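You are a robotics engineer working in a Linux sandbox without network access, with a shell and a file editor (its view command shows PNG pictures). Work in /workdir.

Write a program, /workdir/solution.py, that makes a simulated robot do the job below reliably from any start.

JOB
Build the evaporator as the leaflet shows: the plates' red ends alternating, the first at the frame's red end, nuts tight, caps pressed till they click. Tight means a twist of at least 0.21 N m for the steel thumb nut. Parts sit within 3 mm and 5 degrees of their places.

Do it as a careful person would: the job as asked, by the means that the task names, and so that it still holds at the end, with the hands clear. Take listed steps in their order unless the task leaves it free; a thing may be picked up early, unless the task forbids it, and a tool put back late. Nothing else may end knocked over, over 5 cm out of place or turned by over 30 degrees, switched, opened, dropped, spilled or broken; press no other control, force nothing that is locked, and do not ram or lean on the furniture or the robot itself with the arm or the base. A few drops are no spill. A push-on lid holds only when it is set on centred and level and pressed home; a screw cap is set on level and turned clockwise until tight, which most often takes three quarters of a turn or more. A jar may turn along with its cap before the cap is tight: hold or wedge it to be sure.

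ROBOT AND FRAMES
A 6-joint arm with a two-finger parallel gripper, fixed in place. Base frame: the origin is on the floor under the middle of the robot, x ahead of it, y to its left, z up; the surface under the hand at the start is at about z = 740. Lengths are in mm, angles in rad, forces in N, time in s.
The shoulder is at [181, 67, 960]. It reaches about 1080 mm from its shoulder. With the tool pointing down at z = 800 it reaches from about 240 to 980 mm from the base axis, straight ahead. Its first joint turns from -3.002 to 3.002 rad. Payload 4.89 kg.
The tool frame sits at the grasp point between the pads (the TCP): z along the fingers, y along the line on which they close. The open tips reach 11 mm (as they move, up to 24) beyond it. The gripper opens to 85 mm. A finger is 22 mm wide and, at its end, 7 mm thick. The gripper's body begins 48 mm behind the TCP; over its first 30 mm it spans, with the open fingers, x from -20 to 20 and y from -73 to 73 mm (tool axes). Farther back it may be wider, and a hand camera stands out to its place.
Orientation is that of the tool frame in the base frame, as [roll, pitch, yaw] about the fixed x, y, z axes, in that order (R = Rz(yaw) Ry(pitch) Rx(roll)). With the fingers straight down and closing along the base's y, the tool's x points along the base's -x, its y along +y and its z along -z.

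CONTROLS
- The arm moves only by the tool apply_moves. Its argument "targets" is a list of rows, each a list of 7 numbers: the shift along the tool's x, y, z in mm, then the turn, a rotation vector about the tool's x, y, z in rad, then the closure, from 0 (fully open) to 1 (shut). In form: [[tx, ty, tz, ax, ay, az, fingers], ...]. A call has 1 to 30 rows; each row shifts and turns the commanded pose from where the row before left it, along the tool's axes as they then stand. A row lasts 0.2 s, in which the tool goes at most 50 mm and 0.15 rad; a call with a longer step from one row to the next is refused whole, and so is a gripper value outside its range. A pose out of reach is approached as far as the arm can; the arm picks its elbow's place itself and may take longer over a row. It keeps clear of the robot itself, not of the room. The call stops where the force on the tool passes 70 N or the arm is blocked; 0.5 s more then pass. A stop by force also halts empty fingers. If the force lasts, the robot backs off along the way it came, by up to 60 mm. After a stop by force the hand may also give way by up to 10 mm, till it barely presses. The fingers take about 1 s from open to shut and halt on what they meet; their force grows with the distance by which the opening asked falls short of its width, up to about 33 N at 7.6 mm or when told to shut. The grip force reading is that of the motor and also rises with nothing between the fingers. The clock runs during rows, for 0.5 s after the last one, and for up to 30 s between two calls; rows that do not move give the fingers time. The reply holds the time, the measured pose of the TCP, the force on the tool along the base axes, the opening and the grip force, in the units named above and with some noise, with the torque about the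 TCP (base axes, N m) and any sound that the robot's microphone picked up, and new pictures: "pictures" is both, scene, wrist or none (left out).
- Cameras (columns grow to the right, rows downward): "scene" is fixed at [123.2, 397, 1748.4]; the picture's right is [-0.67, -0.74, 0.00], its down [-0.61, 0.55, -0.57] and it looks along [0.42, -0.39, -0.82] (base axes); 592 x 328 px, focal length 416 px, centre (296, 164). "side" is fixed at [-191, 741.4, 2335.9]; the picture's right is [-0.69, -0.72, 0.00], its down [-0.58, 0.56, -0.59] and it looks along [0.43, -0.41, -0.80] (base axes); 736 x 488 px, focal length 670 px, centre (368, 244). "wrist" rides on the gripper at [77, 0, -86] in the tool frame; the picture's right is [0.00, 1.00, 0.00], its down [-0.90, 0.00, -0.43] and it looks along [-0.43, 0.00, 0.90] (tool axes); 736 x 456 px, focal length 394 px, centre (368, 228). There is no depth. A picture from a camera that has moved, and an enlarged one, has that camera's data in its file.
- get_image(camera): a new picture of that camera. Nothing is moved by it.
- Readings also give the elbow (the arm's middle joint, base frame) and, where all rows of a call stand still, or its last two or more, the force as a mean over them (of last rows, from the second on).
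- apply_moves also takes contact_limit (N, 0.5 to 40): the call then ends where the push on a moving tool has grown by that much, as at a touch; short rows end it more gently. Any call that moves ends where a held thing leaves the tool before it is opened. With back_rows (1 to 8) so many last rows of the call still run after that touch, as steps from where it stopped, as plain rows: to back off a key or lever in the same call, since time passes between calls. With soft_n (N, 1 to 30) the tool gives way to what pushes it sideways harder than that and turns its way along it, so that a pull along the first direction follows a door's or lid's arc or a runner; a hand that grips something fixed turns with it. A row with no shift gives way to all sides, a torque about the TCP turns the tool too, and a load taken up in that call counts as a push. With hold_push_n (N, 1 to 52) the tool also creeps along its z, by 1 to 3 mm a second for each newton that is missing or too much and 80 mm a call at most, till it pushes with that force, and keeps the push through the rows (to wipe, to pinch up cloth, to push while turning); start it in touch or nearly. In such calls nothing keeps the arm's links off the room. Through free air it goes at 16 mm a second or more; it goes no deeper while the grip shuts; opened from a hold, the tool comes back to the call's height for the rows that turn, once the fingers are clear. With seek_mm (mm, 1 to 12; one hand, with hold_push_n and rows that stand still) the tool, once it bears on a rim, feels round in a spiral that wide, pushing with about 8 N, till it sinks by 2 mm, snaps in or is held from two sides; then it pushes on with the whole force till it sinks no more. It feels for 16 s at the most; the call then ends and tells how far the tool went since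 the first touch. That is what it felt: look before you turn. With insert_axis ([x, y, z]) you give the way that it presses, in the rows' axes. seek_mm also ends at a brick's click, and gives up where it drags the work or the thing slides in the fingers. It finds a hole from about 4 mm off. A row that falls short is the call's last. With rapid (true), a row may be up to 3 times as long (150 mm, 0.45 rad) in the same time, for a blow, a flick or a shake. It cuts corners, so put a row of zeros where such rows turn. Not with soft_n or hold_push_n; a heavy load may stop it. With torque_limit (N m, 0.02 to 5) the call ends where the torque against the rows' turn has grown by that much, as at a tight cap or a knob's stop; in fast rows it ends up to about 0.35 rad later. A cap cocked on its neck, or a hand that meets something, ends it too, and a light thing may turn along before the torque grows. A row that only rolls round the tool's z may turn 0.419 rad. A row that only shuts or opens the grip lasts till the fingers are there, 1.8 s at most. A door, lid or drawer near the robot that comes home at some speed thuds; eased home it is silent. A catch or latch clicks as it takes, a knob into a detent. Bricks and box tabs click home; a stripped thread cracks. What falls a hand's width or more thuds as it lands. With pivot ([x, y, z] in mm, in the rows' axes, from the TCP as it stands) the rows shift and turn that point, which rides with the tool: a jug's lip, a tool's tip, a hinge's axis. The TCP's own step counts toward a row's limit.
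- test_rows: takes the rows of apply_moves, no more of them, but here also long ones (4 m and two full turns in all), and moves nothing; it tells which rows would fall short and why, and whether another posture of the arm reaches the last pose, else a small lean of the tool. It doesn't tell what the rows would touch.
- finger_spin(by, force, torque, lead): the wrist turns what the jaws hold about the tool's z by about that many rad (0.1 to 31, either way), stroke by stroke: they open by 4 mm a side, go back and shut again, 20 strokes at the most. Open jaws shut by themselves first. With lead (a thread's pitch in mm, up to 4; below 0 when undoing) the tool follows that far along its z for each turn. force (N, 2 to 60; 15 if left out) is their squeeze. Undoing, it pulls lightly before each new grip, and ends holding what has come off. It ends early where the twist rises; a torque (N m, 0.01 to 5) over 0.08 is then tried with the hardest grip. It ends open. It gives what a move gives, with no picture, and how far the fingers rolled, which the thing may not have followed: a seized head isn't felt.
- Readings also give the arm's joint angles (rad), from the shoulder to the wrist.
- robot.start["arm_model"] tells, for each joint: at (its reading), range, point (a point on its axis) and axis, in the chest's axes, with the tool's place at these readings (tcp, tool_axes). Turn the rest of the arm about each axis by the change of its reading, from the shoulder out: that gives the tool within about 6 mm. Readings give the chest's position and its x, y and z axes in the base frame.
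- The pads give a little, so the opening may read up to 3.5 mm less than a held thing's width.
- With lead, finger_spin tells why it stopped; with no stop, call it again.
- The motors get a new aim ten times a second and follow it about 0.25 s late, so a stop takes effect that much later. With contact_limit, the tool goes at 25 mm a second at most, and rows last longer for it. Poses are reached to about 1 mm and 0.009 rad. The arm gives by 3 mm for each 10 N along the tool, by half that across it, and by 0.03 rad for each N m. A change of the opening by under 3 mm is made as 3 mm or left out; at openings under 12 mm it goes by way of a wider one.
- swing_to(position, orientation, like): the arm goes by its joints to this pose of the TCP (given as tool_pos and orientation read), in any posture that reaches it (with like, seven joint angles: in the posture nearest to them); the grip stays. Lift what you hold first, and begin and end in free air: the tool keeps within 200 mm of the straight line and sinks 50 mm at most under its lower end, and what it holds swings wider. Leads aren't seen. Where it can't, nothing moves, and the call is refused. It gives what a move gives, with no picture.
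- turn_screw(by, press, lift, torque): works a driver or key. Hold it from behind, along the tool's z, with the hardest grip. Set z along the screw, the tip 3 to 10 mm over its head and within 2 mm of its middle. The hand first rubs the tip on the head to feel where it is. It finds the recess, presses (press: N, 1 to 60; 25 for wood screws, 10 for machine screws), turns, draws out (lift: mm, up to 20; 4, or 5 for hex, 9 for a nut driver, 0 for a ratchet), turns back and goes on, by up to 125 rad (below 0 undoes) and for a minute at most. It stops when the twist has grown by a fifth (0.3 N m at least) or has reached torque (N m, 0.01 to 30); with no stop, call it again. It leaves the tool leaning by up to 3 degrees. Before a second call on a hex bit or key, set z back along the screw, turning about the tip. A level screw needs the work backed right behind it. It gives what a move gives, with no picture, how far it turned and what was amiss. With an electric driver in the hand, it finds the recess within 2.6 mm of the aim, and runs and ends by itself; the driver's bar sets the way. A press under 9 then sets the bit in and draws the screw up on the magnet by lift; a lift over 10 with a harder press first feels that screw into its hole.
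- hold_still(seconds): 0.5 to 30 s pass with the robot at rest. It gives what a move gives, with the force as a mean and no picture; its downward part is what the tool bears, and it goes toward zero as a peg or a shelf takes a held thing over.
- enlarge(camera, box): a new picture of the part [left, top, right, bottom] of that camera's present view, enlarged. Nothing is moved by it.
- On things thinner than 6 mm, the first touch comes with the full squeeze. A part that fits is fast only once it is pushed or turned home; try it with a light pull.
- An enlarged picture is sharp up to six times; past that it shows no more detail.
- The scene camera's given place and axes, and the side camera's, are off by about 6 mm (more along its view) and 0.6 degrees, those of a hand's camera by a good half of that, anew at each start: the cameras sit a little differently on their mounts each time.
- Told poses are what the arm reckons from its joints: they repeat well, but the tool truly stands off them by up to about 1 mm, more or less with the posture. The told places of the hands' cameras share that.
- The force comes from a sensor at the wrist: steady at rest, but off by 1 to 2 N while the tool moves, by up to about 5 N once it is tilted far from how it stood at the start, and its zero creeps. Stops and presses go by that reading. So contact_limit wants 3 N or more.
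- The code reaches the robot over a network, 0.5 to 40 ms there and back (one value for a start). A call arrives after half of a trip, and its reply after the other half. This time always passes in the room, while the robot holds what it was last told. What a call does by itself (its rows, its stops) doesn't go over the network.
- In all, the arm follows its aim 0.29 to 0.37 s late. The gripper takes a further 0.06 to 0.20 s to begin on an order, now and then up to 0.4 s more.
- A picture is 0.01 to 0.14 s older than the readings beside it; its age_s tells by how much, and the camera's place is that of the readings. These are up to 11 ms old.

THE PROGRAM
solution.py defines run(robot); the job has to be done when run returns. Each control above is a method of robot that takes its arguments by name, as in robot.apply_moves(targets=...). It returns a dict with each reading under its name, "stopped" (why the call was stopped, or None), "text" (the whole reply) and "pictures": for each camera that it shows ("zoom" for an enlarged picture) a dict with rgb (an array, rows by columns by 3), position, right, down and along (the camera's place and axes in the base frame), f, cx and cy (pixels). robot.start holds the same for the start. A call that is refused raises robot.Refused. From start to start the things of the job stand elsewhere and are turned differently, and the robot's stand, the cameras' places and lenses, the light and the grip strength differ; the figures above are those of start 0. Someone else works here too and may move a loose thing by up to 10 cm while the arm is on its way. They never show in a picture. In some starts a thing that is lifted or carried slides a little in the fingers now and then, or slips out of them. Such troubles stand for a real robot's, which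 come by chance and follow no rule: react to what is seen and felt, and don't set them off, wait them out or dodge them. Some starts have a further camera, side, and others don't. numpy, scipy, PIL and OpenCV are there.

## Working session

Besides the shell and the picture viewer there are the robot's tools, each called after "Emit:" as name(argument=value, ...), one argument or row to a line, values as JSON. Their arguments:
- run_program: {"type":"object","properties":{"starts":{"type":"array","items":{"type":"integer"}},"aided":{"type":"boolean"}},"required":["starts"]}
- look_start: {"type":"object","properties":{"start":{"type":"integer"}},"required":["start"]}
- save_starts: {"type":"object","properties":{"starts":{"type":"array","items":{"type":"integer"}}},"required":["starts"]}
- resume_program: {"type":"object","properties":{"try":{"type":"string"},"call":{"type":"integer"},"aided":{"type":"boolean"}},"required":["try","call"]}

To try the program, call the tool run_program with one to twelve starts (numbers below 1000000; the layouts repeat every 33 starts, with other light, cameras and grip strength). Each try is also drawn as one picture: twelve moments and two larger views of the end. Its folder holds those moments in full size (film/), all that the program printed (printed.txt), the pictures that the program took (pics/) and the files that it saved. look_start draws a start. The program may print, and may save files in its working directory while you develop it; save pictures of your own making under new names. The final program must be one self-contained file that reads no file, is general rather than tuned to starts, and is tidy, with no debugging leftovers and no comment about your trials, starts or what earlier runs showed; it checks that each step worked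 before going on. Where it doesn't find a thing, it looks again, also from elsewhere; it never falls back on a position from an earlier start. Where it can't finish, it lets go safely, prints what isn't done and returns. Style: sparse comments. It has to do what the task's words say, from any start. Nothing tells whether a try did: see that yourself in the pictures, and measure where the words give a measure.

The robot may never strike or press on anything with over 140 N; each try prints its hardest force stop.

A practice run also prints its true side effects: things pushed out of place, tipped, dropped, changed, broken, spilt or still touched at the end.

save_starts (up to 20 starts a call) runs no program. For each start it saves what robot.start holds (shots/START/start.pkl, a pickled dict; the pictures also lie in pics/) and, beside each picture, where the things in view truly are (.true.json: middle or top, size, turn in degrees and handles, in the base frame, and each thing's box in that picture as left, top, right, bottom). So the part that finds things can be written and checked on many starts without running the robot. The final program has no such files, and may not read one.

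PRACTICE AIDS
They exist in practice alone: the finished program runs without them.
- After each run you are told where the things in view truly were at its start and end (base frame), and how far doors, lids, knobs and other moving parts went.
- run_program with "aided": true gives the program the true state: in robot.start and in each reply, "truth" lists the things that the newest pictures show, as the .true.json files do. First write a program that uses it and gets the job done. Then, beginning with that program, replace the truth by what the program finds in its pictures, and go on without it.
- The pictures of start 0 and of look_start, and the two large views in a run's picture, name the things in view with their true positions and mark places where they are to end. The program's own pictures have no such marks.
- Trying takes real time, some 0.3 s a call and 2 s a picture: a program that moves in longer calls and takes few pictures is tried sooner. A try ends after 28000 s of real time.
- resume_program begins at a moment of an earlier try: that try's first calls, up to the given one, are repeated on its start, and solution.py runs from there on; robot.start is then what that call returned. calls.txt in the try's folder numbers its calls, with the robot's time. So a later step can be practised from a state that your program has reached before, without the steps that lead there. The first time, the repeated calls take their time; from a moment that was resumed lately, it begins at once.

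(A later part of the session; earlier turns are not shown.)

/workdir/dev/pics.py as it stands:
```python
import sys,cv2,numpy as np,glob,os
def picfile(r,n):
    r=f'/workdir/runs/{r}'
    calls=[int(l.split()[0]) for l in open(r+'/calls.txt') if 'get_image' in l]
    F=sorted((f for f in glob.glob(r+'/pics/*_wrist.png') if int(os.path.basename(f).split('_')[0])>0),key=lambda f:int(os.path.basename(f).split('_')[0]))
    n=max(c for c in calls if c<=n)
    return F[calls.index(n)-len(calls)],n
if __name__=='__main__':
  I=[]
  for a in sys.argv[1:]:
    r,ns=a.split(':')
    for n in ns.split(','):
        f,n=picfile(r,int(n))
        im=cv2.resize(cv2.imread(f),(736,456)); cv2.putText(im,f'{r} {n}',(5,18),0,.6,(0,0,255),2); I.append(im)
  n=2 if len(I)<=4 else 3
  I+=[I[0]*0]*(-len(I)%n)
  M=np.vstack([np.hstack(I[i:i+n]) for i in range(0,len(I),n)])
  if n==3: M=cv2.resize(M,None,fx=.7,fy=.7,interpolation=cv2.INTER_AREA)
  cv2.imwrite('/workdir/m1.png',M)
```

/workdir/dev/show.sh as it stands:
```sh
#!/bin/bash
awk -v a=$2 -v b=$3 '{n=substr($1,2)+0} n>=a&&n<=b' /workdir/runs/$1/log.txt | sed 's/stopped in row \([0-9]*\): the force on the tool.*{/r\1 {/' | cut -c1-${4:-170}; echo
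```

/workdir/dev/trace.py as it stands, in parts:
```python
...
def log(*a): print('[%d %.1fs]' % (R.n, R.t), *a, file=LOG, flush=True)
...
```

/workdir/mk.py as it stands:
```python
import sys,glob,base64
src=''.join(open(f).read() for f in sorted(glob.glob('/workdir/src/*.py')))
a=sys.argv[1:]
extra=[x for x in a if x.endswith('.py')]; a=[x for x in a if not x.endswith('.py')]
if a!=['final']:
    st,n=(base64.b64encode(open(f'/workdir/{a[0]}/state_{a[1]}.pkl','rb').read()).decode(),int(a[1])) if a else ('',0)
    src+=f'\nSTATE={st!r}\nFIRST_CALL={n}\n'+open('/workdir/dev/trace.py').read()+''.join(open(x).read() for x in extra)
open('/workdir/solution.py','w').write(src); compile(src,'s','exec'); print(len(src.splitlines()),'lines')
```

```bash
cd /workdir && dev/show.sh 037_start76 377 760 200 | grep -E "take" | head -30; dev/show.sh 037_start68 465 780 200| grep -E "take|contact"; python dev/pics.py 037_start76:379,385,409 037_start68:467,515,525
```

```text
[383 545.7s]  take lying nut [ 582.  -407.3  802. ] y-123.5 tilt0.0
[385 551.0s]  take -> False share 0.54 n 37 firm 9 z 802.0 gap 34.3 lean 0.00 roll 1.29
[385 551.0s]  take lying nut [ 581.3 -411.1  802. ] y-123.9 tilt0.0
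[387 552.9s]  take -> False share 0.56 n 38 firm 9 z 802.0 gap 34.3 lean 0.00 roll 1.29
[387 552.9s]  take nut [1004.3 -122.5  740. ] y0.0 tilt0.0
[398 571.6s]  take -> True share 0.95 n 38 firm 10 z 740.2 gap 28.1 lean 0.20 roll -0.38
[407 583.3s]  take lying nut [ 581.5 -411.   802. ] y-123.9 tilt0.0
[409 587.0s]  take -> False share 0.26 n 18 firm 3 z 802.0 gap 34.6 lean 0.20 roll -1.77
[455 671.5s]  take lying nut [ 640.5 -430.5  802. ] y-47.6 tilt0.0
[457 678.3s]  take -> False share 0.16 n 11 firm 1 z 802.0 gap 34.6 lean 0.90 roll -1.13
[457 678.3s]  take lying nut [ 663.4 -409.   802. ] y-100.0 tilt0.0
[459 686.4s]  take -> False share 0.22 n 15 firm 6 z 802.0 gap 34.6 lean 0.90 roll 0.53
[485 730.7s]  take lying nut [ 571.9 -504.5  802. ] y152.2 tilt0.0
[487 739.9s]  take -> False share 0.34 n 23 firm 7 z 802.0 gap 34.3 lean 0.70 roll 2.64
[521 795.4s]  take lying nut [ 639.5 -439.   802. ] y129.8 tilt0.0
[523 802.6s]  take -> False share 0.28 n 19 firm 6 z 802.0 gap 35.3 lean 0.00 roll 0.04
[523 802.6s]  take lying nut [ 578.4 -512.6  802. ] y-27.3 tilt0.0
[525 809.6s]  take -> False share 0.13 n 9 firm 3 z 802.0 gap 35.3 lean 0.20 roll 2.62
[573 902.7s]  take lying nut [ 596.9 -420.8  802. ] y-122.0 tilt0.0
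[575 910.8s]  take -> False share 0.37 n 25 firm 10 z 802.0 gap 35.3 lean 0.50 roll 2.81
[575 910.8s]  take lying nut [ 571.2 -505.4  802. ] y-50.2 tilt0.0
[577 916.5s]  take -> False share 0.19 n 13 firm 3 z 802.0 gap 35.3 lean 0.90 roll 1.01
[603 962.8s]  take lying nut [ 572.5 -504.2  802. ] y152.9 tilt0.0
[605 971.8s]  take -> False share 0.29 n 20 firm 9 z 802.0 gap 35.3 lean 0.70 roll 2.63
[605 971.8s]  take lying nut [ 640.5 -431.   802. ] y-50.3 tilt0.0
[607 979.2s]  take -> False share 0.26 n 18 firm 4 z 802.0 gap 35.3 lean 0.00 roll 0.05
[607 979.2s]  take lying nut [ 665.8 -407.7  802. ] y-51.8 tilt0.0
[609 982.5s]  take -> False share 0.10 n 7 firm 1 z 802.0 gap 35.3 lean 0.00 roll 0.13
[674 1115.7s]  take lying nut [ 666.2 -406.7  802. ] y-51.2 tilt0.0
[676 1122.3s]  take -> False share 0.16 n 11 firm 1 z 802.0 gap 35.3 lean 0.00 roll 0.12
[513 810.4s]  take lying nut [ 422.3 -568.9  802. ] y-47.5 tilt0.0
[515 816.2s]  take -> False share 0.37 n 25 firm 4 z 802.0 gap 34.6 lean 0.00 roll -0.37
[517 820.4s]  take lying nut [ 414.2 -557.3  802. ] y138.7 tilt0.0
[519 825.3s]  take -> False share 0.31 n 21 firm 9 z 802.0 gap 35.3 lean 0.20 roll -0.45
[525 845.4s]  take lying nut [ 338.1 -262.5  740. ] y131.7 tilt0.0
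[527 852.4s]  take -> False share 0.10 n 7 firm 2 z 740.0 gap 34.6 lean 0.01 roll -0.28
[536 878.4s]  take lying nut [ 422.3 -555.4  802. ] y-0.9 tilt0.0
[538 884.2s]  take -> False share 0.26 n 18 firm 7 z 802.0 gap 34.6 lean 0.90 roll 0.19
[574 978.8s]  take nut [ 416.1 -548.2  802. ] y0.0 tilt0.0
[584 997.6s]  take -> False share 1.00 n 32 firm 15 z 802.0 gap 46.1 lean 0.40 roll 0.86
[590 1015.1s]  take lying nut [ 342.7 -258.3  740. ] y-49.0 tilt0.0
[592 1020.8s]  take -> False share 0.01 n 1 firm 0 z 740.0 gap 34.9 lean 0.00 roll 1.32
[655 1184.5s]  take lying nut [ 395.2 -491.2  802. ] y125.6 tilt0.0
[657 1189.8s]  take -> False share 0.31 n 21 firm 8 z 802.0 gap 35.3 lean 0.00 roll -0.24
[674 1237.1s]  take lying nut [ 395.2 -557.   802. ] y110.8 tilt0.0
[676 1244.9s]  take -> False share 0.31 n 21 firm 8 z 802.0 gap 34.6 lean 0.91 roll 1.03
[741 1410.7s]  take lying nut [ 422.9 -547.4  802. ] y78.2 tilt0.0
[743 1418.5s]  take -> False share 0.43 n 29 firm 11 z 802.0 gap 34.9 lean 0.20 roll -2.52
[749 1439.9s]  take lying nut [ 344.9 -255.6  740. ] y130.9 tilt0.0
[751 1446.5s]  take -> False share 0.10 n 7 firm 2 z 740.0 gap 34.9 lean 0.00 roll -0.23
[776 1514.2s]  take lying nut [ 414. -558.  802.] y140.1 tilt0.0
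[778 1520.3s]  take -> False share 0.35 n 24 firm 11 z 802.0 gap 34.9 lean 0.20 roll -0.47
```

View /workdir/m1.png

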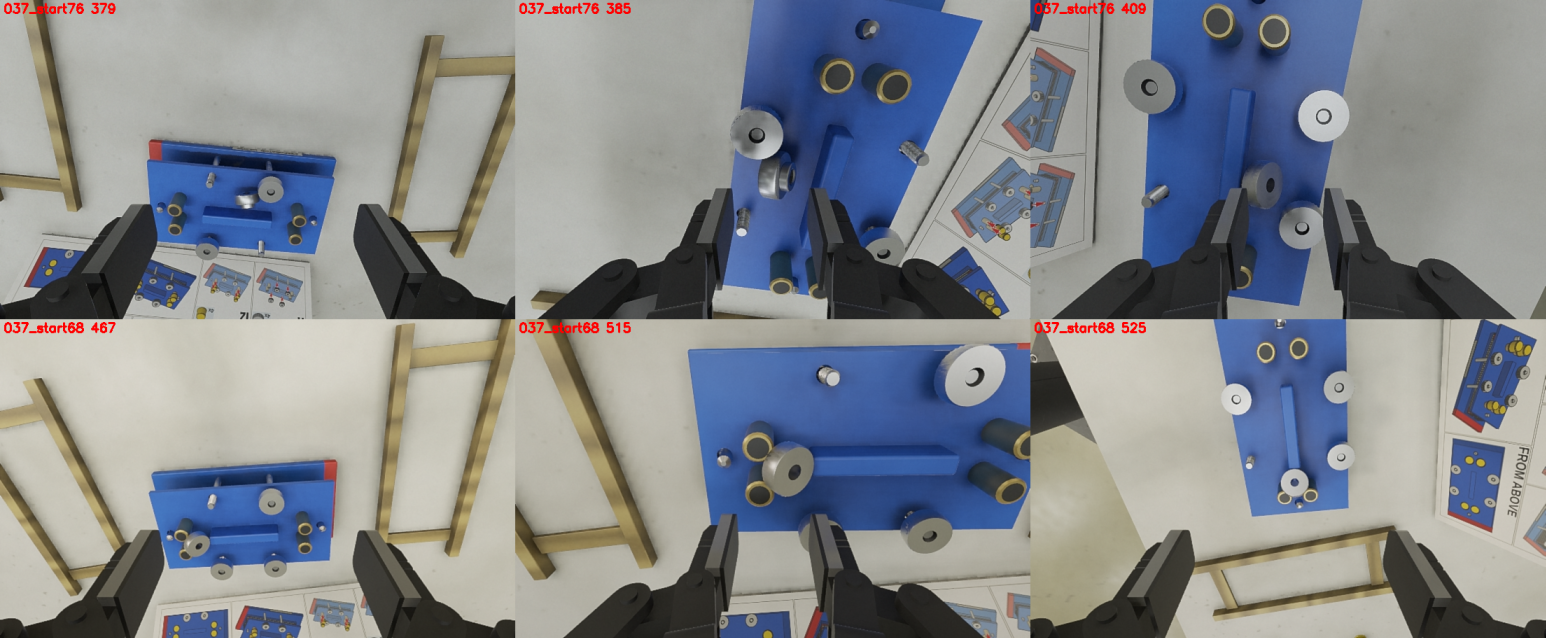

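```bash
cd /workdir && cp -r src /tmp/src_v8 && python mk.py
```

```text
1586 lines
```

Emit:
run_program(
  starts=[83,84,85,86,87,88,89,90,91,92,93,94],
)

```text
start 83: the program ran to its end; ended at 1349 s after 928 calls; force stops 0; side effects: none; picture: runs/038_start83/film.png
truly, at the start (base frame, mm): evaporator frame middle [550.0, -548.0, 780.0], turned -138.0 degrees; channel plate middle [587.0, -193.0, 756.0], turned -137.0 degrees; channel plate middle [224.0, -598.0, 756.0], turned -132.0 degrees; channel plate middle [642.0, -255.0, 756.0], turned -138.0 degrees; channel plate middle [287.0, -652.0, 756.0], turned -133.0 degrees; channel plate middle [697.0, -317.0, 756.0], turned -137.0 degrees; channel plate middle [349.0, -707.0, 756.0], turned -132.0 degrees; channel plate middle [752.0, -379.0, 756.0], turned -138.0 degrees; channel plate middle [412.0, -761.0, 756.0], turned -133.0 degrees; blue pressure plate middle [419.0, -427.0, 756.0], turned -138.0 degrees; steel thumb nut middle [747.0, -151.0, 748.0], turned 0.0 degrees; steel thumb nut middle [774.0, -73.0, 748.0], turned 140.0 degrees; steel thumb nut middle [800.0, -181.0, 748.0], turned -133.0 degrees; steel thumb nut middle [865.0, -428.0, 748.0], turned 166.0 degrees; yellow port cap middle [137.0, -706.0, 749.0], turned 115.0 degrees; yellow port cap middle [90.0, -786.0, 749.0], turned -68.0 degrees
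truly, at the end (base frame, mm): evaporator frame middle [550.0, -548.0, 780.0], turned -138.0 degrees; channel plate middle [550.0, -548.0, 766.0], turned -138.0 degrees; channel plate middle [550.0, -548.0, 769.0], turned 42.0 degrees; channel plate middle [550.0, -548.0, 773.0], turned -138.0 degrees; channel plate middle [550.0, -548.0, 776.0], turned 42.0 degrees; channel plate middle [550.0, -548.0, 780.0], turned -138.0 degrees; channel plate middle [550.0, -548.0, 784.0], turned 42.0 degrees; channel plate middle [550.0, -548.0, 788.0], turned -138.0 degrees; channel plate middle [550.0, -548.0, 792.0], turned 42.0 degrees; blue pressure plate middle [550.0, -549.0, 810.0], turned -138.0 degrees; steel thumb nut middle [544.0, -491.0, 808.0], turned -38.0 degrees; steel thumb nut middle [556.0, -604.0, 808.0], turned 91.0 degrees; steel thumb nut middle [495.0, -535.0, 808.0], turned 21.0 degrees; steel thumb nut middle [605.0, -560.0, 808.0], turned 9.0 degrees; yellow port cap middle [490.0, -585.0, 820.0], turned 147.0 degrees; yellow port cap middle [592.0, -493.0, 820.0], turned -7.0 degrees
The evaporator is built.
928 aims3@72 aims2@168 seek@485

start 84: the program ran to its end; ended at 1530 s after 1035 calls; force stops 0; side effects: none; picture: runs/038_start84/film.png
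truly, at the start (base frame, mm): evaporator frame middle [545.0, -623.0, 780.0], turned -148.0 degrees; channel plate middle [600.0, -292.0, 756.0], turned -136.0 degrees; channel plate middle [219.0, -650.0, 756.0], turned -136.0 degrees; channel plate middle [656.0, -353.0, 756.0], turned -137.0 degrees; channel plate middle [278.0, -709.0, 756.0], turned -137.0 degrees; channel plate middle [712.0, -414.0, 756.0], turned -136.0 degrees; channel plate middle [337.0, -768.0, 756.0], turned -136.0 degrees; channel plate middle [768.0, -476.0, 756.0], turned -137.0 degrees; channel plate middle [396.0, -826.0, 756.0], turned -137.0 degrees; blue pressure plate middle [430.0, -470.0, 756.0], turned -133.0 degrees; steel thumb nut middle [859.0, -292.0, 748.0], turned 109.0 degrees; steel thumb nut middle [761.0, -159.0, 748.0], turned 37.0 degrees; steel thumb nut middle [794.0, -301.0, 748.0], turned -36.0 degrees; steel thumb nut middle [974.0, -370.0, 748.0], turned -160.0 degrees; yellow port cap middle [125.0, -837.0, 749.0], turned 57.0 degrees; yellow port cap middle [167.0, -812.0, 749.0], turned -76.0 degrees
truly, at the end (base frame, mm): evaporator frame middle [545.0, -623.0, 780.0], turned -148.0 degrees; channel plate middle [545.0, -623.0, 766.0], turned -148.0 degrees; channel plate middle [545.0, -623.0, 769.0], turned 32.0 degrees; channel plate middle [544.0, -624.0, 773.0], turned -148.0 degrees; channel plate middle [544.0, -623.0, 777.0], turned 32.0 degrees; channel plate middle [545.0, -623.0, 781.0], turned -148.0 degrees; channel plate middle [545.0, -623.0, 785.0], turned 32.0 degrees; channel plate middle [545.0, -623.0, 788.0], turned -148.0 degrees; channel plate middle [544.0, -623.0, 792.0], turned 32.0 degrees; blue pressure plate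 middle [544.0, -623.0, 810.0], turned -148.0 degrees; steel thumb nut middle [492.0, -602.0, 808.0], turned -88.0 degrees; steel thumb nut middle [548.0, -567.0, 808.0], turned 0.0 degrees; steel thumb nut middle [542.0, -680.0, 808.0], turned -70.0 degrees; steel thumb nut middle [597.0, -644.0, 808.0], turned -74.0 degrees; yellow port cap middle [493.0, -671.0, 820.0], turned 99.0 degrees; yellow port cap middle [478.0, -648.0, 820.0], turned -44.0 degrees
The evaporator is built.
1035 aims2@134 findframe@173 aims4@192 slip chann@205 search chann@208+2 findframe@241 aims5@257 aims4@297 aims2@323 slip chann@388 search chann@391+2

start 85: the program ran to its end; ended at 1190 s after 823 calls; force stops 0; side effects: none; picture: runs/038_start85/film.png
truly, at the start (base frame, mm): evaporator frame middle [585.0, -421.0, 780.0], turned 41.0 degrees; channel plate middle [595.0, -97.0, 756.0], turned -130.0 degrees; channel plate middle [214.0, -482.0, 756.0], turned -130.0 degrees; channel plate middle [657.0, -152.0, 756.0], turned -131.0 degrees; channel plate middle [279.0, -534.0, 756.0], turned -131.0 degrees; channel plate middle [720.0, -206.0, 756.0], turned -130.0 degrees; channel plate middle [343.0, -587.0, 756.0], turned -130.0 degrees; channel plate middle [782.0, -261.0, 756.0], turned -131.0 degrees; channel plate middle [408.0, -639.0, 756.0], turned -131.0 degrees; blue pressure plate middle [435.0, -291.0, 756.0], turned -131.0 degrees; steel thumb nut middle [754.0, 75.0, 748.0], turned 174.0 degrees; steel thumb nut middle [778.0, -26.0, 748.0], turned -81.0 degrees; steel thumb nut middle [878.0, -116.0, 748.0], turned -27.0 degrees; steel thumb nut middle [938.0, -162.0, 748.0], turned 160.0 degrees; yellow port cap middle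 [155.0, -714.0, 749.0], turned 124.0 degrees; yellow port cap middle [198.0, -644.0, 749.0], turned -9.0 degrees
truly, at the end (base frame, mm): evaporator frame middle [584.0, -421.0, 780.0], turned 41.0 degrees; channel plate middle [585.0, -421.0, 769.0], turned -139.0 degrees; channel plate middle [585.0, -421.0, 766.0], turned 41.0 degrees; channel plate middle [584.0, -421.0, 776.0], turned -139.0 degrees; channel plate middle [585.0, -421.0, 773.0], turned 41.0 degrees; channel plate middle [585.0, -421.0, 784.0], turned -139.0 degrees; channel plate middle [584.0, -421.0, 780.0], turned 41.0 degrees; channel plate middle [585.0, -421.0, 792.0], turned -139.0 degrees; channel plate middle [585.0, -421.0, 788.0], turned 41.0 degrees; blue pressure plate middle [585.0, -421.0, 810.0], turned -139.0 degrees; steel thumb nut middle [590.0, -478.0, 808.0], turned 125.0 degrees; steel thumb nut middle [579.0, -365.0, 808.0], turned -114.0 degrees; steel thumb nut middle [640.0, -434.0, 808.0], turned 168.0 degrees; steel thumb nut middle [529.0, -408.0, 808.0], turned -15.0 degrees; yellow port cap middle [628.0, -366.0, 820.0], turned 165.0 degrees; yellow port cap middle [646.0, -386.0, 820.0], turned 21.0 degrees
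The evaporator is built.
823

start 86: the program ran to its end; ended at 1261 s after 825 calls; force stops 0; side effects: none; picture: runs/038_start86/film.png
truly, at the start (base frame, mm): evaporator frame middle [533.0, -597.0, 780.0], turned -133.0 degrees; channel plate middle [529.0, -235.0, 756.0], turned -132.0 degrees; channel plate middle [150.0, -638.0, 756.0], turned -125.0 degrees; channel plate middle [589.0, -292.0, 756.0], turned -133.0 degrees; channel plate middle [219.0, -685.0, 756.0], turned -126.0 degrees; channel plate middle [649.0, -349.0, 756.0], turned -132.0 degrees; channel plate middle [287.0, -731.0, 756.0], turned -125.0 degrees; channel plate middle [710.0, -406.0, 756.0], turned -133.0 degrees; channel plate middle [356.0, -778.0, 756.0], turned -126.0 degrees; blue pressure plate middle [379.0, -476.0, 756.0], turned -128.0 degrees; steel thumb nut middle [723.0, -160.0, 748.0], turned -113.0 degrees; steel thumb nut middle [758.0, -196.0, 748.0], turned -49.0 degrees; steel thumb nut middle [873.0, -425.0, 748.0], turned 52.0 degrees; steel thumb nut middle [829.0, -222.0, 748.0], turned 173.0 degrees; yellow port cap middle [46.0, -756.0, 749.0], turned -96.0 degrees; yellow port cap middle [106.0, -786.0, 749.0], turned -110.0 degrees
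truly, at the end (base frame, mm): evaporator frame middle [533.0, -597.0, 780.0], turned -133.0 degrees; channel plate middle [532.0, -597.0, 766.0], turned -133.0 degrees; channel plate middle [533.0, -597.0, 773.0], turned -133.0 degrees; channel plate middle [533.0, -596.0, 770.0], turned 47.0 degrees; channel plate middle [533.0, -597.0, 781.0], turned -133.0 degrees; channel plate middle [533.0, -597.0, 777.0], turned 47.0 degrees; channel plate middle [533.0, -597.0, 785.0], turned 47.0 degrees; channel plate middle [532.0, -597.0, 789.0], turned -133.0 degrees; channel plate middle [533.0, -597.0, 793.0], turned 47.0 degrees; blue pressure plate middle [532.0, -597.0, 811.0], turned -133.0 degrees; steel thumb nut middle [521.0, -542.0, 808.0], turned -146.0 degrees; steel thumb nut middle [544.0, -652.0, 808.0], turned -72.0 degrees; steel thumb nut middle [589.0, -604.0, 808.0], turned 30.0 degrees; steel thumb nut middle [477.0, -590.0, 808.0], turned 130.0 degrees; yellow port cap middle [475.0, -638.0, 820.0], turned -42.0 degrees; yellow port cap middle [495.0, -657.0, 820.0], turned -56.0 degrees
The evaporator is built.
825 search cap@712+9

start 87: the program ran to its end; ended at 1323 s after 884 calls; force stops 0; side effects: none; picture: runs/038_start87/film.png
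truly, at the start (base frame, mm): evaporator frame middle [539.0, -463.0, 780.0], turned -150.0 degrees; channel plate middle [579.0, -128.0, 756.0], turned -136.0 degrees; channel plate middle [215.0, -515.0, 756.0], turned -133.0 degrees; channel plate middle [635.0, -189.0, 756.0], turned -137.0 degrees; channel plate middle [277.0, -571.0, 756.0], turned -134.0 degrees; channel plate middle [692.0, -250.0, 756.0], turned -136.0 degrees; channel plate middle [338.0, -627.0, 756.0], turned -133.0 degrees; channel plate middle [748.0, -311.0, 756.0], turned -137.0 degrees; channel plate middle [400.0, -682.0, 756.0], turned -134.0 degrees; blue pressure plate middle [381.0, -344.0, 756.0], turned -138.0 degrees; steel thumb nut middle [725.0, 38.0, 748.0], turned 74.0 degrees; steel thumb nut middle [746.0, -83.0, 748.0], turned -15.0 degrees; steel thumb nut middle [842.0, -174.0, 748.0], turned -17.0 degrees; steel thumb nut middle [914.0, -167.0, 748.0], turned 74.0 degrees; yellow port cap middle [112.0, -610.0, 749.0], turned -79.0 degrees; yellow port cap middle [228.0, -749.0, 749.0], turned -47.0 degrees
truly, at the end (base frame, mm): evaporator frame middle [539.0, -463.0, 780.0], turned -150.0 degrees; channel plate middle [538.0, -464.0, 766.0], turned -150.0 degrees; channel plate middle [538.0, -464.0, 769.0], turned 30.0 degrees; channel plate middle [538.0, -464.0, 773.0], turned -150.0 degrees; channel plate middle [538.0, -463.0, 776.0], turned 30.0 degrees; channel plate middle [538.0, -463.0, 780.0], turned -150.0 degrees; channel plate middle [539.0, -463.0, 784.0], turned 30.0 degrees; channel plate middle [538.0, -464.0, 788.0], turned -150.0 degrees; channel plate middle [538.0, -463.0, 792.0], turned 30.0 degrees; blue pressure plate middle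 [538.0, -464.0, 810.0], turned 30.0 degrees; steel thumb nut middle [544.0, -407.0, 808.0], turned 23.0 degrees; steel thumb nut middle [533.0, -519.0, 808.0], turned -55.0 degrees; steel thumb nut middle [487.0, -440.0, 808.0], turned 133.0 degrees; steel thumb nut middle [590.0, -486.0, 808.0], turned -115.0 degrees; yellow port cap middle [472.0, -487.0, 820.0], turned -58.0 degrees; yellow port cap middle [486.0, -510.0, 820.0], turned -6.0 degrees
The evaporator is built.
884 seek@316 seek@444 seek@799 seek@823 seek@850 seek@876

start 88: the program ran to its end; ended at 1347 s after 944 calls; force stops 0; side effects: none; picture: runs/038_start88/film.png
truly, at the start (base frame, mm): evaporator frame middle [583.0, -529.0, 780.0], turned -138.0 degrees; channel plate middle [632.0, -197.0, 756.0], turned -123.0 degrees; channel plate middle [255.0, -552.0, 756.0], turned -135.0 degrees; channel plate middle [700.0, -243.0, 756.0], turned -124.0 degrees; channel plate middle [314.0, -610.0, 756.0], turned -136.0 degrees; channel plate middle [769.0, -290.0, 756.0], turned -123.0 degrees; channel plate middle [374.0, -668.0, 756.0], turned -135.0 degrees; channel plate middle [838.0, -337.0, 756.0], turned -124.0 degrees; channel plate middle [434.0, -725.0, 756.0], turned -136.0 degrees; blue pressure plate middle [477.0, -394.0, 756.0], turned 38.0 degrees; steel thumb nut middle [793.0, -24.0, 748.0], turned 42.0 degrees; steel thumb nut middle [741.0, -94.0, 748.0], turned -53.0 degrees; steel thumb nut middle [888.0, -117.0, 748.0], turned 78.0 degrees; steel thumb nut middle [984.0, -388.0, 748.0], turned 11.0 degrees; yellow port cap middle [132.0, -616.0, 749.0], turned -44.0 degrees; yellow port cap middle [129.0, -713.0, 749.0], turned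 53.0 degrees
truly, at the end (base frame, mm): evaporator frame middle [583.0, -529.0, 780.0], turned -138.0 degrees; channel plate middle [583.0, -530.0, 769.0], turned 42.0 degrees; channel plate middle [583.0, -529.0, 766.0], turned -138.0 degrees; channel plate middle [583.0, -529.0, 776.0], turned 42.0 degrees; channel plate middle [582.0, -529.0, 773.0], turned -138.0 degrees; channel plate middle [583.0, -529.0, 784.0], turned 42.0 degrees; channel plate middle [582.0, -529.0, 780.0], turned -138.0 degrees; channel plate middle [582.0, -529.0, 792.0], turned 42.0 degrees; channel plate middle [583.0, -530.0, 788.0], turned -138.0 degrees; blue pressure plate middle [583.0, -529.0, 810.0], turned 42.0 degrees; steel thumb nut middle [589.0, -585.0, 808.0], turned -6.0 degrees; steel thumb nut middle [576.0, -473.0, 808.0], turned -82.0 degrees; steel thumb nut middle [527.0, -517.0, 808.0], turned -138.0 degrees; steel thumb nut middle [638.0, -541.0, 808.0], turned 8.0 degrees; yellow port cap middle [523.0, -565.0, 820.0], turned -11.0 degrees; yellow port cap middle [541.0, -585.0, 820.0], turned 116.0 degrees
The evaporator is built.
944 miss nut@262 search nut@262+2

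start 89: the program ran to its end; ended at 2186 s after 1327 calls; force stops 0; side effects: none; picture: runs/038_start89/film.png
truly, at the start (base frame, mm): evaporator frame middle [460.0, -465.0, 780.0], turned -134.0 degrees; channel plate middle [522.0, -106.0, 756.0], turned -134.0 degrees; channel plate middle [127.0, -522.0, 756.0], turned -130.0 degrees; channel plate middle [581.0, -165.0, 756.0], turned -135.0 degrees; channel plate middle [191.0, -575.0, 756.0], turned -131.0 degrees; channel plate middle [640.0, -223.0, 756.0], turned -134.0 degrees; channel plate middle [256.0, -627.0, 756.0], turned -130.0 degrees; channel plate middle [698.0, -282.0, 756.0], turned -135.0 degrees; channel plate middle [320.0, -680.0, 756.0], turned -131.0 degrees; blue pressure plate middle [357.0, -322.0, 756.0], turned -141.0 degrees; steel thumb nut middle [677.0, -14.0, 748.0], turned -56.0 degrees; steel thumb nut middle [726.0, -54.0, 748.0], turned -91.0 degrees; steel thumb nut middle [806.0, -116.0, 748.0], turned 49.0 degrees; steel thumb nut middle [916.0, -313.0, 748.0], turned 63.0 degrees; yellow port cap middle [-61.0, -683.0, 749.0], turned -169.0 degrees; yellow port cap middle [36.0, -767.0, 749.0], turned -22.0 degrees
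truly, at the end (base frame, mm): evaporator frame middle [460.0, -465.0, 780.0], turned -134.0 degrees; channel plate middle [460.0, -466.0, 766.0], turned -134.0 degrees; channel plate middle [460.0, -466.0, 769.0], turned 46.0 degrees; channel plate middle [460.0, -465.0, 773.0], turned -134.0 degrees; channel plate middle [460.0, -465.0, 776.0], turned 46.0 degrees; channel plate middle [460.0, -466.0, 780.0], turned -134.0 degrees; channel plate middle [460.0, -465.0, 784.0], turned 46.0 degrees; channel plate middle [460.0, -465.0, 788.0], turned -134.0 degrees; channel plate middle [460.0, -466.0, 792.0], turned 46.0 degrees; blue pressure plate middle [460.0, -465.0, 810.0], turned -134.0 degrees; steel thumb nut middle [450.0, -410.0, 808.0], turned -94.0 degrees; steel thumb nut middle [470.0, -521.0, 808.0], turned -129.0 degrees; steel thumb nut middle [404.0, -457.0, 808.0], turned -162.0 degrees; steel thumb nut middle [516.0, -473.0, 808.0], turned -72.0 degrees; yellow port cap middle [422.0, -524.0, 820.0], turned -157.0 degrees; yellow port cap middle [498.0, -406.0, 820.0], turned 29.0 degrees
The evaporator is built.
1327 seek@223 miss nut@314 search nut@314+2 slip nut@468 search nut@471+6 miss lying@479 search nut@479+2 miss lying@491 search nut@491+4 miss lying@497 search nut@497+27 miss lying@526 search nut@526+17 miss lying@545 search nut@545+9 miss lying@556 search nut@556+65 miss lying@635 search nut@635+65 standup lying nut@712 miss nut@729 standup nut@748 seek@800 slip cap@1202 search cap@1205+2 standup cap@1219 seek@1297

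start 90: the program ran to its end; ended at 1206 s after 804 calls; force stops 0; side effects: none; picture: runs/038_start90/film.png
truly, at the start (base frame, mm): evaporator frame middle [600.0, -537.0, 780.0], turned -132.0 degrees; channel plate middle [649.0, -205.0, 756.0], turned -122.0 degrees; channel plate middle [272.0, -565.0, 756.0], turned -140.0 degrees; channel plate middle [719.0, -250.0, 756.0], turned -123.0 degrees; channel plate middle [327.0, -627.0, 756.0], turned -141.0 degrees; channel plate middle [788.0, -296.0, 756.0], turned -122.0 degrees; channel plate middle [381.0, -690.0, 756.0], turned -140.0 degrees; channel plate middle [858.0, -341.0, 756.0], turned -123.0 degrees; channel plate middle [436.0, -753.0, 756.0], turned -141.0 degrees; blue pressure plate middle [453.0, -419.0, 756.0], turned -129.0 degrees; steel thumb nut middle [837.0, -116.0, 748.0], turned 140.0 degrees; steel thumb nut middle [897.0, -152.0, 748.0], turned -160.0 degrees; steel thumb nut middle [991.0, -224.0, 748.0], turned -15.0 degrees; steel thumb nut middle [1040.0, -346.0, 748.0], turned -36.0 degrees; yellow port cap middle [209.0, -833.0, 749.0], turned 59.0 degrees; yellow port cap middle [304.0, -852.0, 749.0], turned -159.0 degrees
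truly, at the end (base frame, mm): evaporator frame middle [600.0, -537.0, 780.0], turned -132.0 degrees; channel plate middle [600.0, -538.0, 769.0], turned 48.0 degrees; channel plate middle [600.0, -538.0, 766.0], turned -132.0 degrees; channel plate middle [600.0, -536.0, 777.0], turned 48.0 degrees; channel plate middle [601.0, -538.0, 773.0], turned -132.0 degrees; channel plate middle [600.0, -538.0, 785.0], turned 48.0 degrees; channel plate middle [601.0, -537.0, 781.0], turned -132.0 degrees; channel plate middle [600.0, -537.0, 793.0], turned 47.0 degrees; channel plate middle [601.0, -537.0, 789.0], turned -133.0 degrees; blue pressure plate middle [601.0, -538.0, 811.0], turned -132.0 degrees; steel thumb nut middle [589.0, -482.0, 808.0], turned 98.0 degrees; steel thumb nut middle [612.0, -592.0, 808.0], turned 167.0 degrees; steel thumb nut middle [544.0, -530.0, 808.0], turned -49.0 degrees; steel thumb nut middle [657.0, -544.0, 808.0], turned 42.0 degrees; yellow port cap middle [564.0, -598.0, 820.0], turned 117.0 degrees; yellow port cap middle [637.0, -478.0, 820.0], turned -110.0 degrees
The evaporator is built.
804 seek@719 seek@771

start 91: the program ran to its end; ended at 1392 s after 902 calls; force stops 0; side effects: none; picture: runs/038_start91/film.png
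truly, at the start (base frame, mm): evaporator frame middle [476.0, -538.0, 780.0], turned -145.0 degrees; channel plate middle [501.0, -191.0, 756.0], turned -129.0 degrees; channel plate middle [149.0, -580.0, 756.0], turned -136.0 degrees; channel plate middle [564.0, -245.0, 756.0], turned -130.0 degrees; channel plate middle [207.0, -638.0, 756.0], turned -137.0 degrees; channel plate middle [627.0, -299.0, 756.0], turned -129.0 degrees; channel plate middle [266.0, -697.0, 756.0], turned -136.0 degrees; channel plate middle [690.0, -353.0, 756.0], turned -130.0 degrees; channel plate middle [325.0, -756.0, 756.0], turned -137.0 degrees; blue pressure plate middle [324.0, -422.0, 756.0], turned -148.0 degrees; steel thumb nut middle [610.0, -82.0, 748.0], turned -111.0 degrees; steel thumb nut middle [662.0, -152.0, 748.0], turned -134.0 degrees; steel thumb nut middle [784.0, -130.0, 748.0], turned 32.0 degrees; steel thumb nut middle [787.0, -228.0, 748.0], turned 3.0 degrees; yellow port cap middle [103.0, -729.0, 749.0], turned -54.0 degrees; yellow port cap middle [192.0, -860.0, 749.0], turned -83.0 degrees
truly, at the end (base frame, mm): evaporator frame middle [476.0, -537.0, 780.0], turned -145.0 degrees; channel plate middle [476.0, -537.0, 766.0], turned -145.0 degrees; channel plate middle [476.0, -537.0, 773.0], turned -144.0 degrees; channel plate middle [476.0, -538.0, 769.0], turned 35.0 degrees; channel plate middle [476.0, -538.0, 781.0], turned -145.0 degrees; channel plate middle [475.0, -538.0, 777.0], turned 35.0 degrees; channel plate middle [476.0, -537.0, 789.0], turned -144.0 degrees; channel plate middle [475.0, -537.0, 785.0], turned 35.0 degrees; channel plate middle [475.0, -538.0, 793.0], turned 35.0 degrees; blue pressure plate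 middle [476.0, -537.0, 811.0], turned -145.0 degrees; steel thumb nut middle [476.0, -481.0, 808.0], turned -139.0 degrees; steel thumb nut middle [475.0, -594.0, 808.0], turned -173.0 degrees; steel thumb nut middle [422.0, -519.0, 808.0], turned -13.0 degrees; steel thumb nut middle [529.0, -556.0, 808.0], turned -29.0 degrees; yellow port cap middle [412.0, -567.0, 820.0], turned 52.0 degrees; yellow port cap middle [524.0, -486.0, 820.0], turned -37.0 degrees
The evaporator is built.
902 aims2@211 slip cap@718 search cap@721+2 standup lying cap@735 standup cap@768

start 92: the program ran to its end; ended at 1216 s after 801 calls; force stops 0; side effects: none; picture: runs/038_start92/film.png
truly, at the start (base frame, mm): evaporator frame middle [676.0, -525.0, 780.0], turned -139.0 degrees; channel plate middle [691.0, -186.0, 756.0], turned -131.0 degrees; channel plate middle [338.0, -535.0, 756.0], turned -137.0 degrees; channel plate middle [753.0, -242.0, 756.0], turned -132.0 degrees; channel plate middle [395.0, -595.0, 756.0], turned -138.0 degrees; channel plate middle [814.0, -299.0, 756.0], turned -131.0 degrees; channel plate middle [452.0, -654.0, 756.0], turned -137.0 degrees; channel plate middle [875.0, -355.0, 756.0], turned -132.0 degrees; channel plate middle [510.0, -714.0, 756.0], turned -138.0 degrees; blue pressure plate middle [578.0, -402.0, 756.0], turned -133.0 degrees; steel thumb nut middle [844.0, -122.0, 748.0], turned -11.0 degrees; steel thumb nut middle [952.0, -95.0, 748.0], turned 69.0 degrees; steel thumb nut middle [902.0, -164.0, 748.0], turned -161.0 degrees; steel thumb nut middle [982.0, -256.0, 748.0], turned -145.0 degrees; yellow port cap middle [159.0, -685.0, 749.0], turned -165.0 degrees; yellow port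 cap middle [277.0, -682.0, 749.0], turned 173.0 degrees
truly, at the end (base frame, mm): evaporator frame middle [675.0, -524.0, 780.0], turned -139.0 degrees; channel plate middle [676.0, -525.0, 769.0], turned 41.0 degrees; channel plate middle [676.0, -524.0, 766.0], turned -139.0 degrees; channel plate middle [675.0, -525.0, 777.0], turned 41.0 degrees; channel plate middle [676.0, -524.0, 773.0], turned -139.0 degrees; channel plate middle [675.0, -524.0, 785.0], turned 41.0 degrees; channel plate middle [675.0, -524.0, 781.0], turned -139.0 degrees; channel plate middle [675.0, -524.0, 793.0], turned 41.0 degrees; channel plate middle [675.0, -524.0, 789.0], turned -139.0 degrees; blue pressure plate middle [675.0, -524.0, 811.0], turned -139.0 degrees; steel thumb nut middle [670.0, -468.0, 808.0], turned -41.0 degrees; steel thumb nut middle [620.0, -512.0, 808.0], turned 29.0 degrees; steel thumb nut middle [681.0, -581.0, 808.0], turned 167.0 degrees; steel thumb nut middle [731.0, -537.0, 808.0], turned -173.0 degrees; yellow port cap middle [614.0, -560.0, 820.0], turned -129.0 degrees; yellow port cap middle [632.0, -580.0, 820.0], turned -146.0 degrees
The evaporator is built.
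801 slip chann@116 search chann@119+2 slip chann@180

start 93: the program ran to its end; ended at 1293 s after 883 calls; force stops 0; side effects: none; picture: runs/038_start93/film.png
truly, at the start (base frame, mm): evaporator frame middle [426.0, -498.0, 780.0], turned -131.0 degrees; channel plate middle [499.0, -181.0, 756.0], turned -135.0 degrees; channel plate middle [116.0, -551.0, 756.0], turned -136.0 degrees; channel plate middle [556.0, -242.0, 756.0], turned -136.0 degrees; channel plate middle [174.0, -610.0, 756.0], turned -137.0 degrees; channel plate middle [612.0, -303.0, 756.0], turned -135.0 degrees; channel plate middle [232.0, -669.0, 756.0], turned -136.0 degrees; channel plate middle [669.0, -363.0, 756.0], turned -136.0 degrees; channel plate middle [290.0, -729.0, 756.0], turned -137.0 degrees; blue pressure plate middle [290.0, -402.0, 756.0], turned -136.0 degrees; steel thumb nut middle [678.0, -167.0, 748.0], turned -110.0 degrees; steel thumb nut middle [662.0, -89.0, 748.0], turned 42.0 degrees; steel thumb nut middle [737.0, -90.0, 748.0], turned -155.0 degrees; steel thumb nut middle [810.0, -145.0, 748.0], turned 40.0 degrees; yellow port cap middle [54.0, -701.0, 749.0], turned 104.0 degrees; yellow port cap middle [-29.0, -713.0, 749.0], turned 38.0 degrees
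truly, at the end (base frame, mm): evaporator frame middle [426.0, -498.0, 780.0], turned -131.0 degrees; channel plate middle [427.0, -498.0, 766.0], turned -131.0 degrees; channel plate middle [426.0, -497.0, 773.0], turned -131.0 degrees; channel plate middle [426.0, -497.0, 769.0], turned 49.0 degrees; channel plate middle [426.0, -498.0, 777.0], turned 49.0 degrees; channel plate middle [426.0, -498.0, 780.0], turned -131.0 degrees; channel plate middle [426.0, -498.0, 784.0], turned 49.0 degrees; channel plate middle [426.0, -499.0, 788.0], turned -131.0 degrees; channel plate middle [426.0, -498.0, 792.0], turned 49.0 degrees; blue pressure plate middle [427.0, -498.0, 810.0], turned -131.0 degrees; steel thumb nut middle [439.0, -553.0, 808.0], turned -122.0 degrees; steel thumb nut middle [414.0, -443.0, 808.0], turned 12.0 degrees; steel thumb nut middle [370.0, -492.0, 808.0], turned 29.0 degrees; steel thumb nut middle [483.0, -503.0, 808.0], turned -92.0 degrees; yellow port cap middle [371.0, -541.0, 820.0], turned 138.0 degrees; yellow port cap middle [391.0, -559.0, 820.0], turned 107.0 degrees
The evaporator is built.
883 aims2@57 aims2@205

start 94: the program ran to its end; ended at 1253 s after 847 calls; force stops 0; side effects: none; picture: runs/038_start94/film.png
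truly, at the start (base frame, mm): evaporator frame middle [556.0, -556.0, 780.0], turned -135.0 degrees; channel plate middle [601.0, -248.0, 756.0], turned -134.0 degrees; channel plate middle [255.0, -615.0, 756.0], turned -136.0 degrees; channel plate middle [660.0, -307.0, 756.0], turned -135.0 degrees; channel plate middle [313.0, -674.0, 756.0], turned -137.0 degrees; channel plate middle [718.0, -367.0, 756.0], turned -134.0 degrees; channel plate middle [372.0, -733.0, 756.0], turned -136.0 degrees; channel plate middle [776.0, -426.0, 756.0], turned -135.0 degrees; channel plate middle [431.0, -791.0, 756.0], turned -137.0 degrees; blue pressure plate middle [433.0, -472.0, 756.0], turned -137.0 degrees; steel thumb nut middle [846.0, -279.0, 748.0], turned -48.0 degrees; steel thumb nut middle [784.0, -195.0, 748.0], turned -164.0 degrees; steel thumb nut middle [862.0, -185.0, 748.0], turned 127.0 degrees; steel thumb nut middle [992.0, -400.0, 748.0], turned -32.0 degrees; yellow port cap middle [187.0, -738.0, 749.0], turned 83.0 degrees; yellow port cap middle [119.0, -754.0, 749.0], turned -108.0 degrees
truly, at the end (base frame, mm): evaporator frame middle [556.0, -556.0, 780.0], turned -135.0 degrees; channel plate middle [555.0, -556.0, 769.0], turned 45.0 degrees; channel plate middle [556.0, -555.0, 773.0], turned -135.0 degrees; channel plate middle [556.0, -555.0, 777.0], turned 45.0 degrees; channel plate middle [555.0, -557.0, 781.0], turned -135.0 degrees; channel plate middle [555.0, -556.0, 785.0], turned 45.0 degrees; channel plate middle [555.0, -556.0, 789.0], turned -135.0 degrees; channel plate middle [555.0, -556.0, 793.0], turned 45.0 degrees; blue pressure plate middle [556.0, -555.0, 811.0], turned -135.0 degrees; steel thumb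 nut middle [500.0, -546.0, 808.0], turned -84.0 degrees; steel thumb nut middle [547.0, -500.0, 808.0], turned 160.0 degrees; steel thumb nut middle [564.0, -612.0, 808.0], turned 87.0 degrees; steel thumb nut middle [611.0, -565.0, 808.0], turned 56.0 degrees; yellow port cap middle [498.0, -594.0, 820.0], turned 112.0 degrees; yellow port cap middle [517.0, -613.0, 820.0], turned -58.0 degrees; yellow port cap middle [596.0, -497.0, 820.0], turned 31.0 degrees
The evaporator is built.
847 seek@336 miss cap@818 search cap@818+2
```

```bash
cd /workdir && cat > dev/chk.sh <<'EOF'
#!/bin/bash
for d in /workdir/runs/$1_start*; do echo "$(basename $d) snaps $(grep -c 'sounds.*snap' $d/log.txt) $(grep stroke $d/log.txt | tail -4 | sed 's/.*stroke \[\([0-9.]*\),.*/\1/' | tr '\n' ' ')"; done
EOF
chmod +x dev/chk.sh; dev/chk.sh 038; dev/show.sh 038_start89 460 750 200 | grep -v "SEARCHED\|out of"; python dev/pics.py 038_start89:479,487,490,497,633,705
```

```text
038_start83 snaps 4 0.48 0.32 0.26 0.45 
038_start84 snaps 4 0.44 0.4 0.26 0.43 
038_start85 snaps 4 0.54 0.45 0.27 0.28 
038_start86 snaps 4 0.42 0.46 0.39 0.42 
038_start87 snaps 4 0.42 0.38 0.28 0.45 
038_start88 snaps 4 0.43 0.25 0.55 0.47 
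038_start89 snaps 4 0.41 0.31 0.42 0.39 
038_start90 snaps 4 0.47 0.46 0.34 0.46 
038_start91 snaps 4 0.52 0.56 0.56 0.57 
038_start92 snaps 4 0.39 0.42 0.34 0.5 
038_start93 snaps 4 0.41 0.43 0.25 0.26 
038_start94 snaps 4 0.38 0.32 0.33 0.33 
[466 699.8s]    held True share 0.89 n 33 firm 11 z 740.2 moved [-0.4, -0.37, -0.0] [ 0.  0. -0.] gap 28.1
[468 703.1s]    ! {} [642.0, -404.9, 804.5] F [-0.2, -0.8, 0.9] gap 21.1 stopped in row 1: the held thing left the tool; the commande {}
[468 703.1s] SLIPPED nut gap 21.1 [ 642.  -404.9  804.5]
[471 707.4s] PUT ASIDE at [ 641.8 -405.1  873.8]
[477 722.3s]  take lying nut [ 592.  -429.9  740. ] y-115.2 tilt0.0
[479 728.2s]  take -> False share 0.29 n 20 firm 6 z 740.0 gap 35.1 lean 0.00 roll -0.43
[481 732.0s]  take lying nut [ 633.2 -517.8  740. ] y-43.2 tilt0.0
[489 749.2s]    ! {'contact_limit': 6} [624.0, -511.5, 781.0] F [-0.5, -0.4, 4.4] gap 34.4 r8 {}
[491 750.9s]  take -> False share 0.25 n 5 firm 0 z 740.0 gap 34.4 lean 0.80 roll 2.96
[495 762.7s]  take lying nut [ 583.4 -434.4  740. ] y93.9 tilt0.0
[497 768.2s]  take -> False share 0.43 n 28 firm 13 z 740.0 gap 34.4 lean 0.90 roll -0.52
[524 839.4s]  take lying nut [ 323.5 -633.4  740. ] y-86.9 tilt0.0
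[526 844.2s]  take -> False share 0.24 n 16 firm 6 z 740.0 gap 34.8 lean 0.00 roll 0.15
[543 888.5s]  take lying nut [ 591.  -429.7  740. ] y152.7 tilt0.0
[545 893.4s]  take -> False share 0.31 n 21 firm 8 z 740.0 gap 35.1 lean 0.01 roll -0.40
[554 919.7s]  take lying nut [ 296.5 -706.5  740. ] y-48.9 tilt0.0
[556 924.9s]  take -> False share 0.28 n 19 firm 8 z 740.0 gap 35.1 lean 0.00 roll -0.57
[621 1086.1s]  take lying nut [ 592.8 -429.8  740. ] y-160.3 tilt0.0
[635 1108.4s]  take -> False share 0.54 n 37 firm 16 z 740.0 gap 34.8 lean 0.20 roll -1.15
[700 1268.7s]  take lying nut [ 594.4 -437.8  740. ] y-133.4 tilt0.0
[711 1286.4s]    held False share 0.51 n 27 firm 8 z 740.1 moved [0.0, 0.0, 0.0] [0. 0. 0.] gap 27.8
[712 1288.3s]  take -> True share 0.51 n 27 firm 8 z 740.1 gap 27.8 lean 0.00 roll -0.13
[712 1288.3s] STAND UP lying nut
[716 1299.5s]    ! {'contact_limit': 4} [342.5, -303.3, 769.9] F [-0.3, -0.9, 0.6] gap 27.8 r10 {}
[724 1312.6s]    ! {} [328.8, -317.2, 763.0] F [-0.3, -0.3, 2.6] gap 0.0 stopped in row 2: the held thing left the tool; the commande {}
[726 1315.4s]   tip True False
[727 1317.3s]  take nut [ 341.8 -304.1  740. ] y-133.8 tilt0.0
[729 1320.6s]  take -> False share 0.07 n 4 firm 0 z 740.0 gap 45.9 lean 0.01 roll -0.00
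[729 1320.6s]  take nut [ 356.8 -282.3  740. ] y0.0 tilt0.0
[746 1341.1s]    held True share 0.65 n 22 firm 8 z 740.5 moved [-0.5, 0.6, -0.0] [ 0.  0. -0.] gap 26.3
[748 1344.4s]  take -> True share 0.65 n 22 firm 8 z 740.5 gap 26.3 lean 0.00 roll -0.05
[748 1344.4s] STAND UP nut
```

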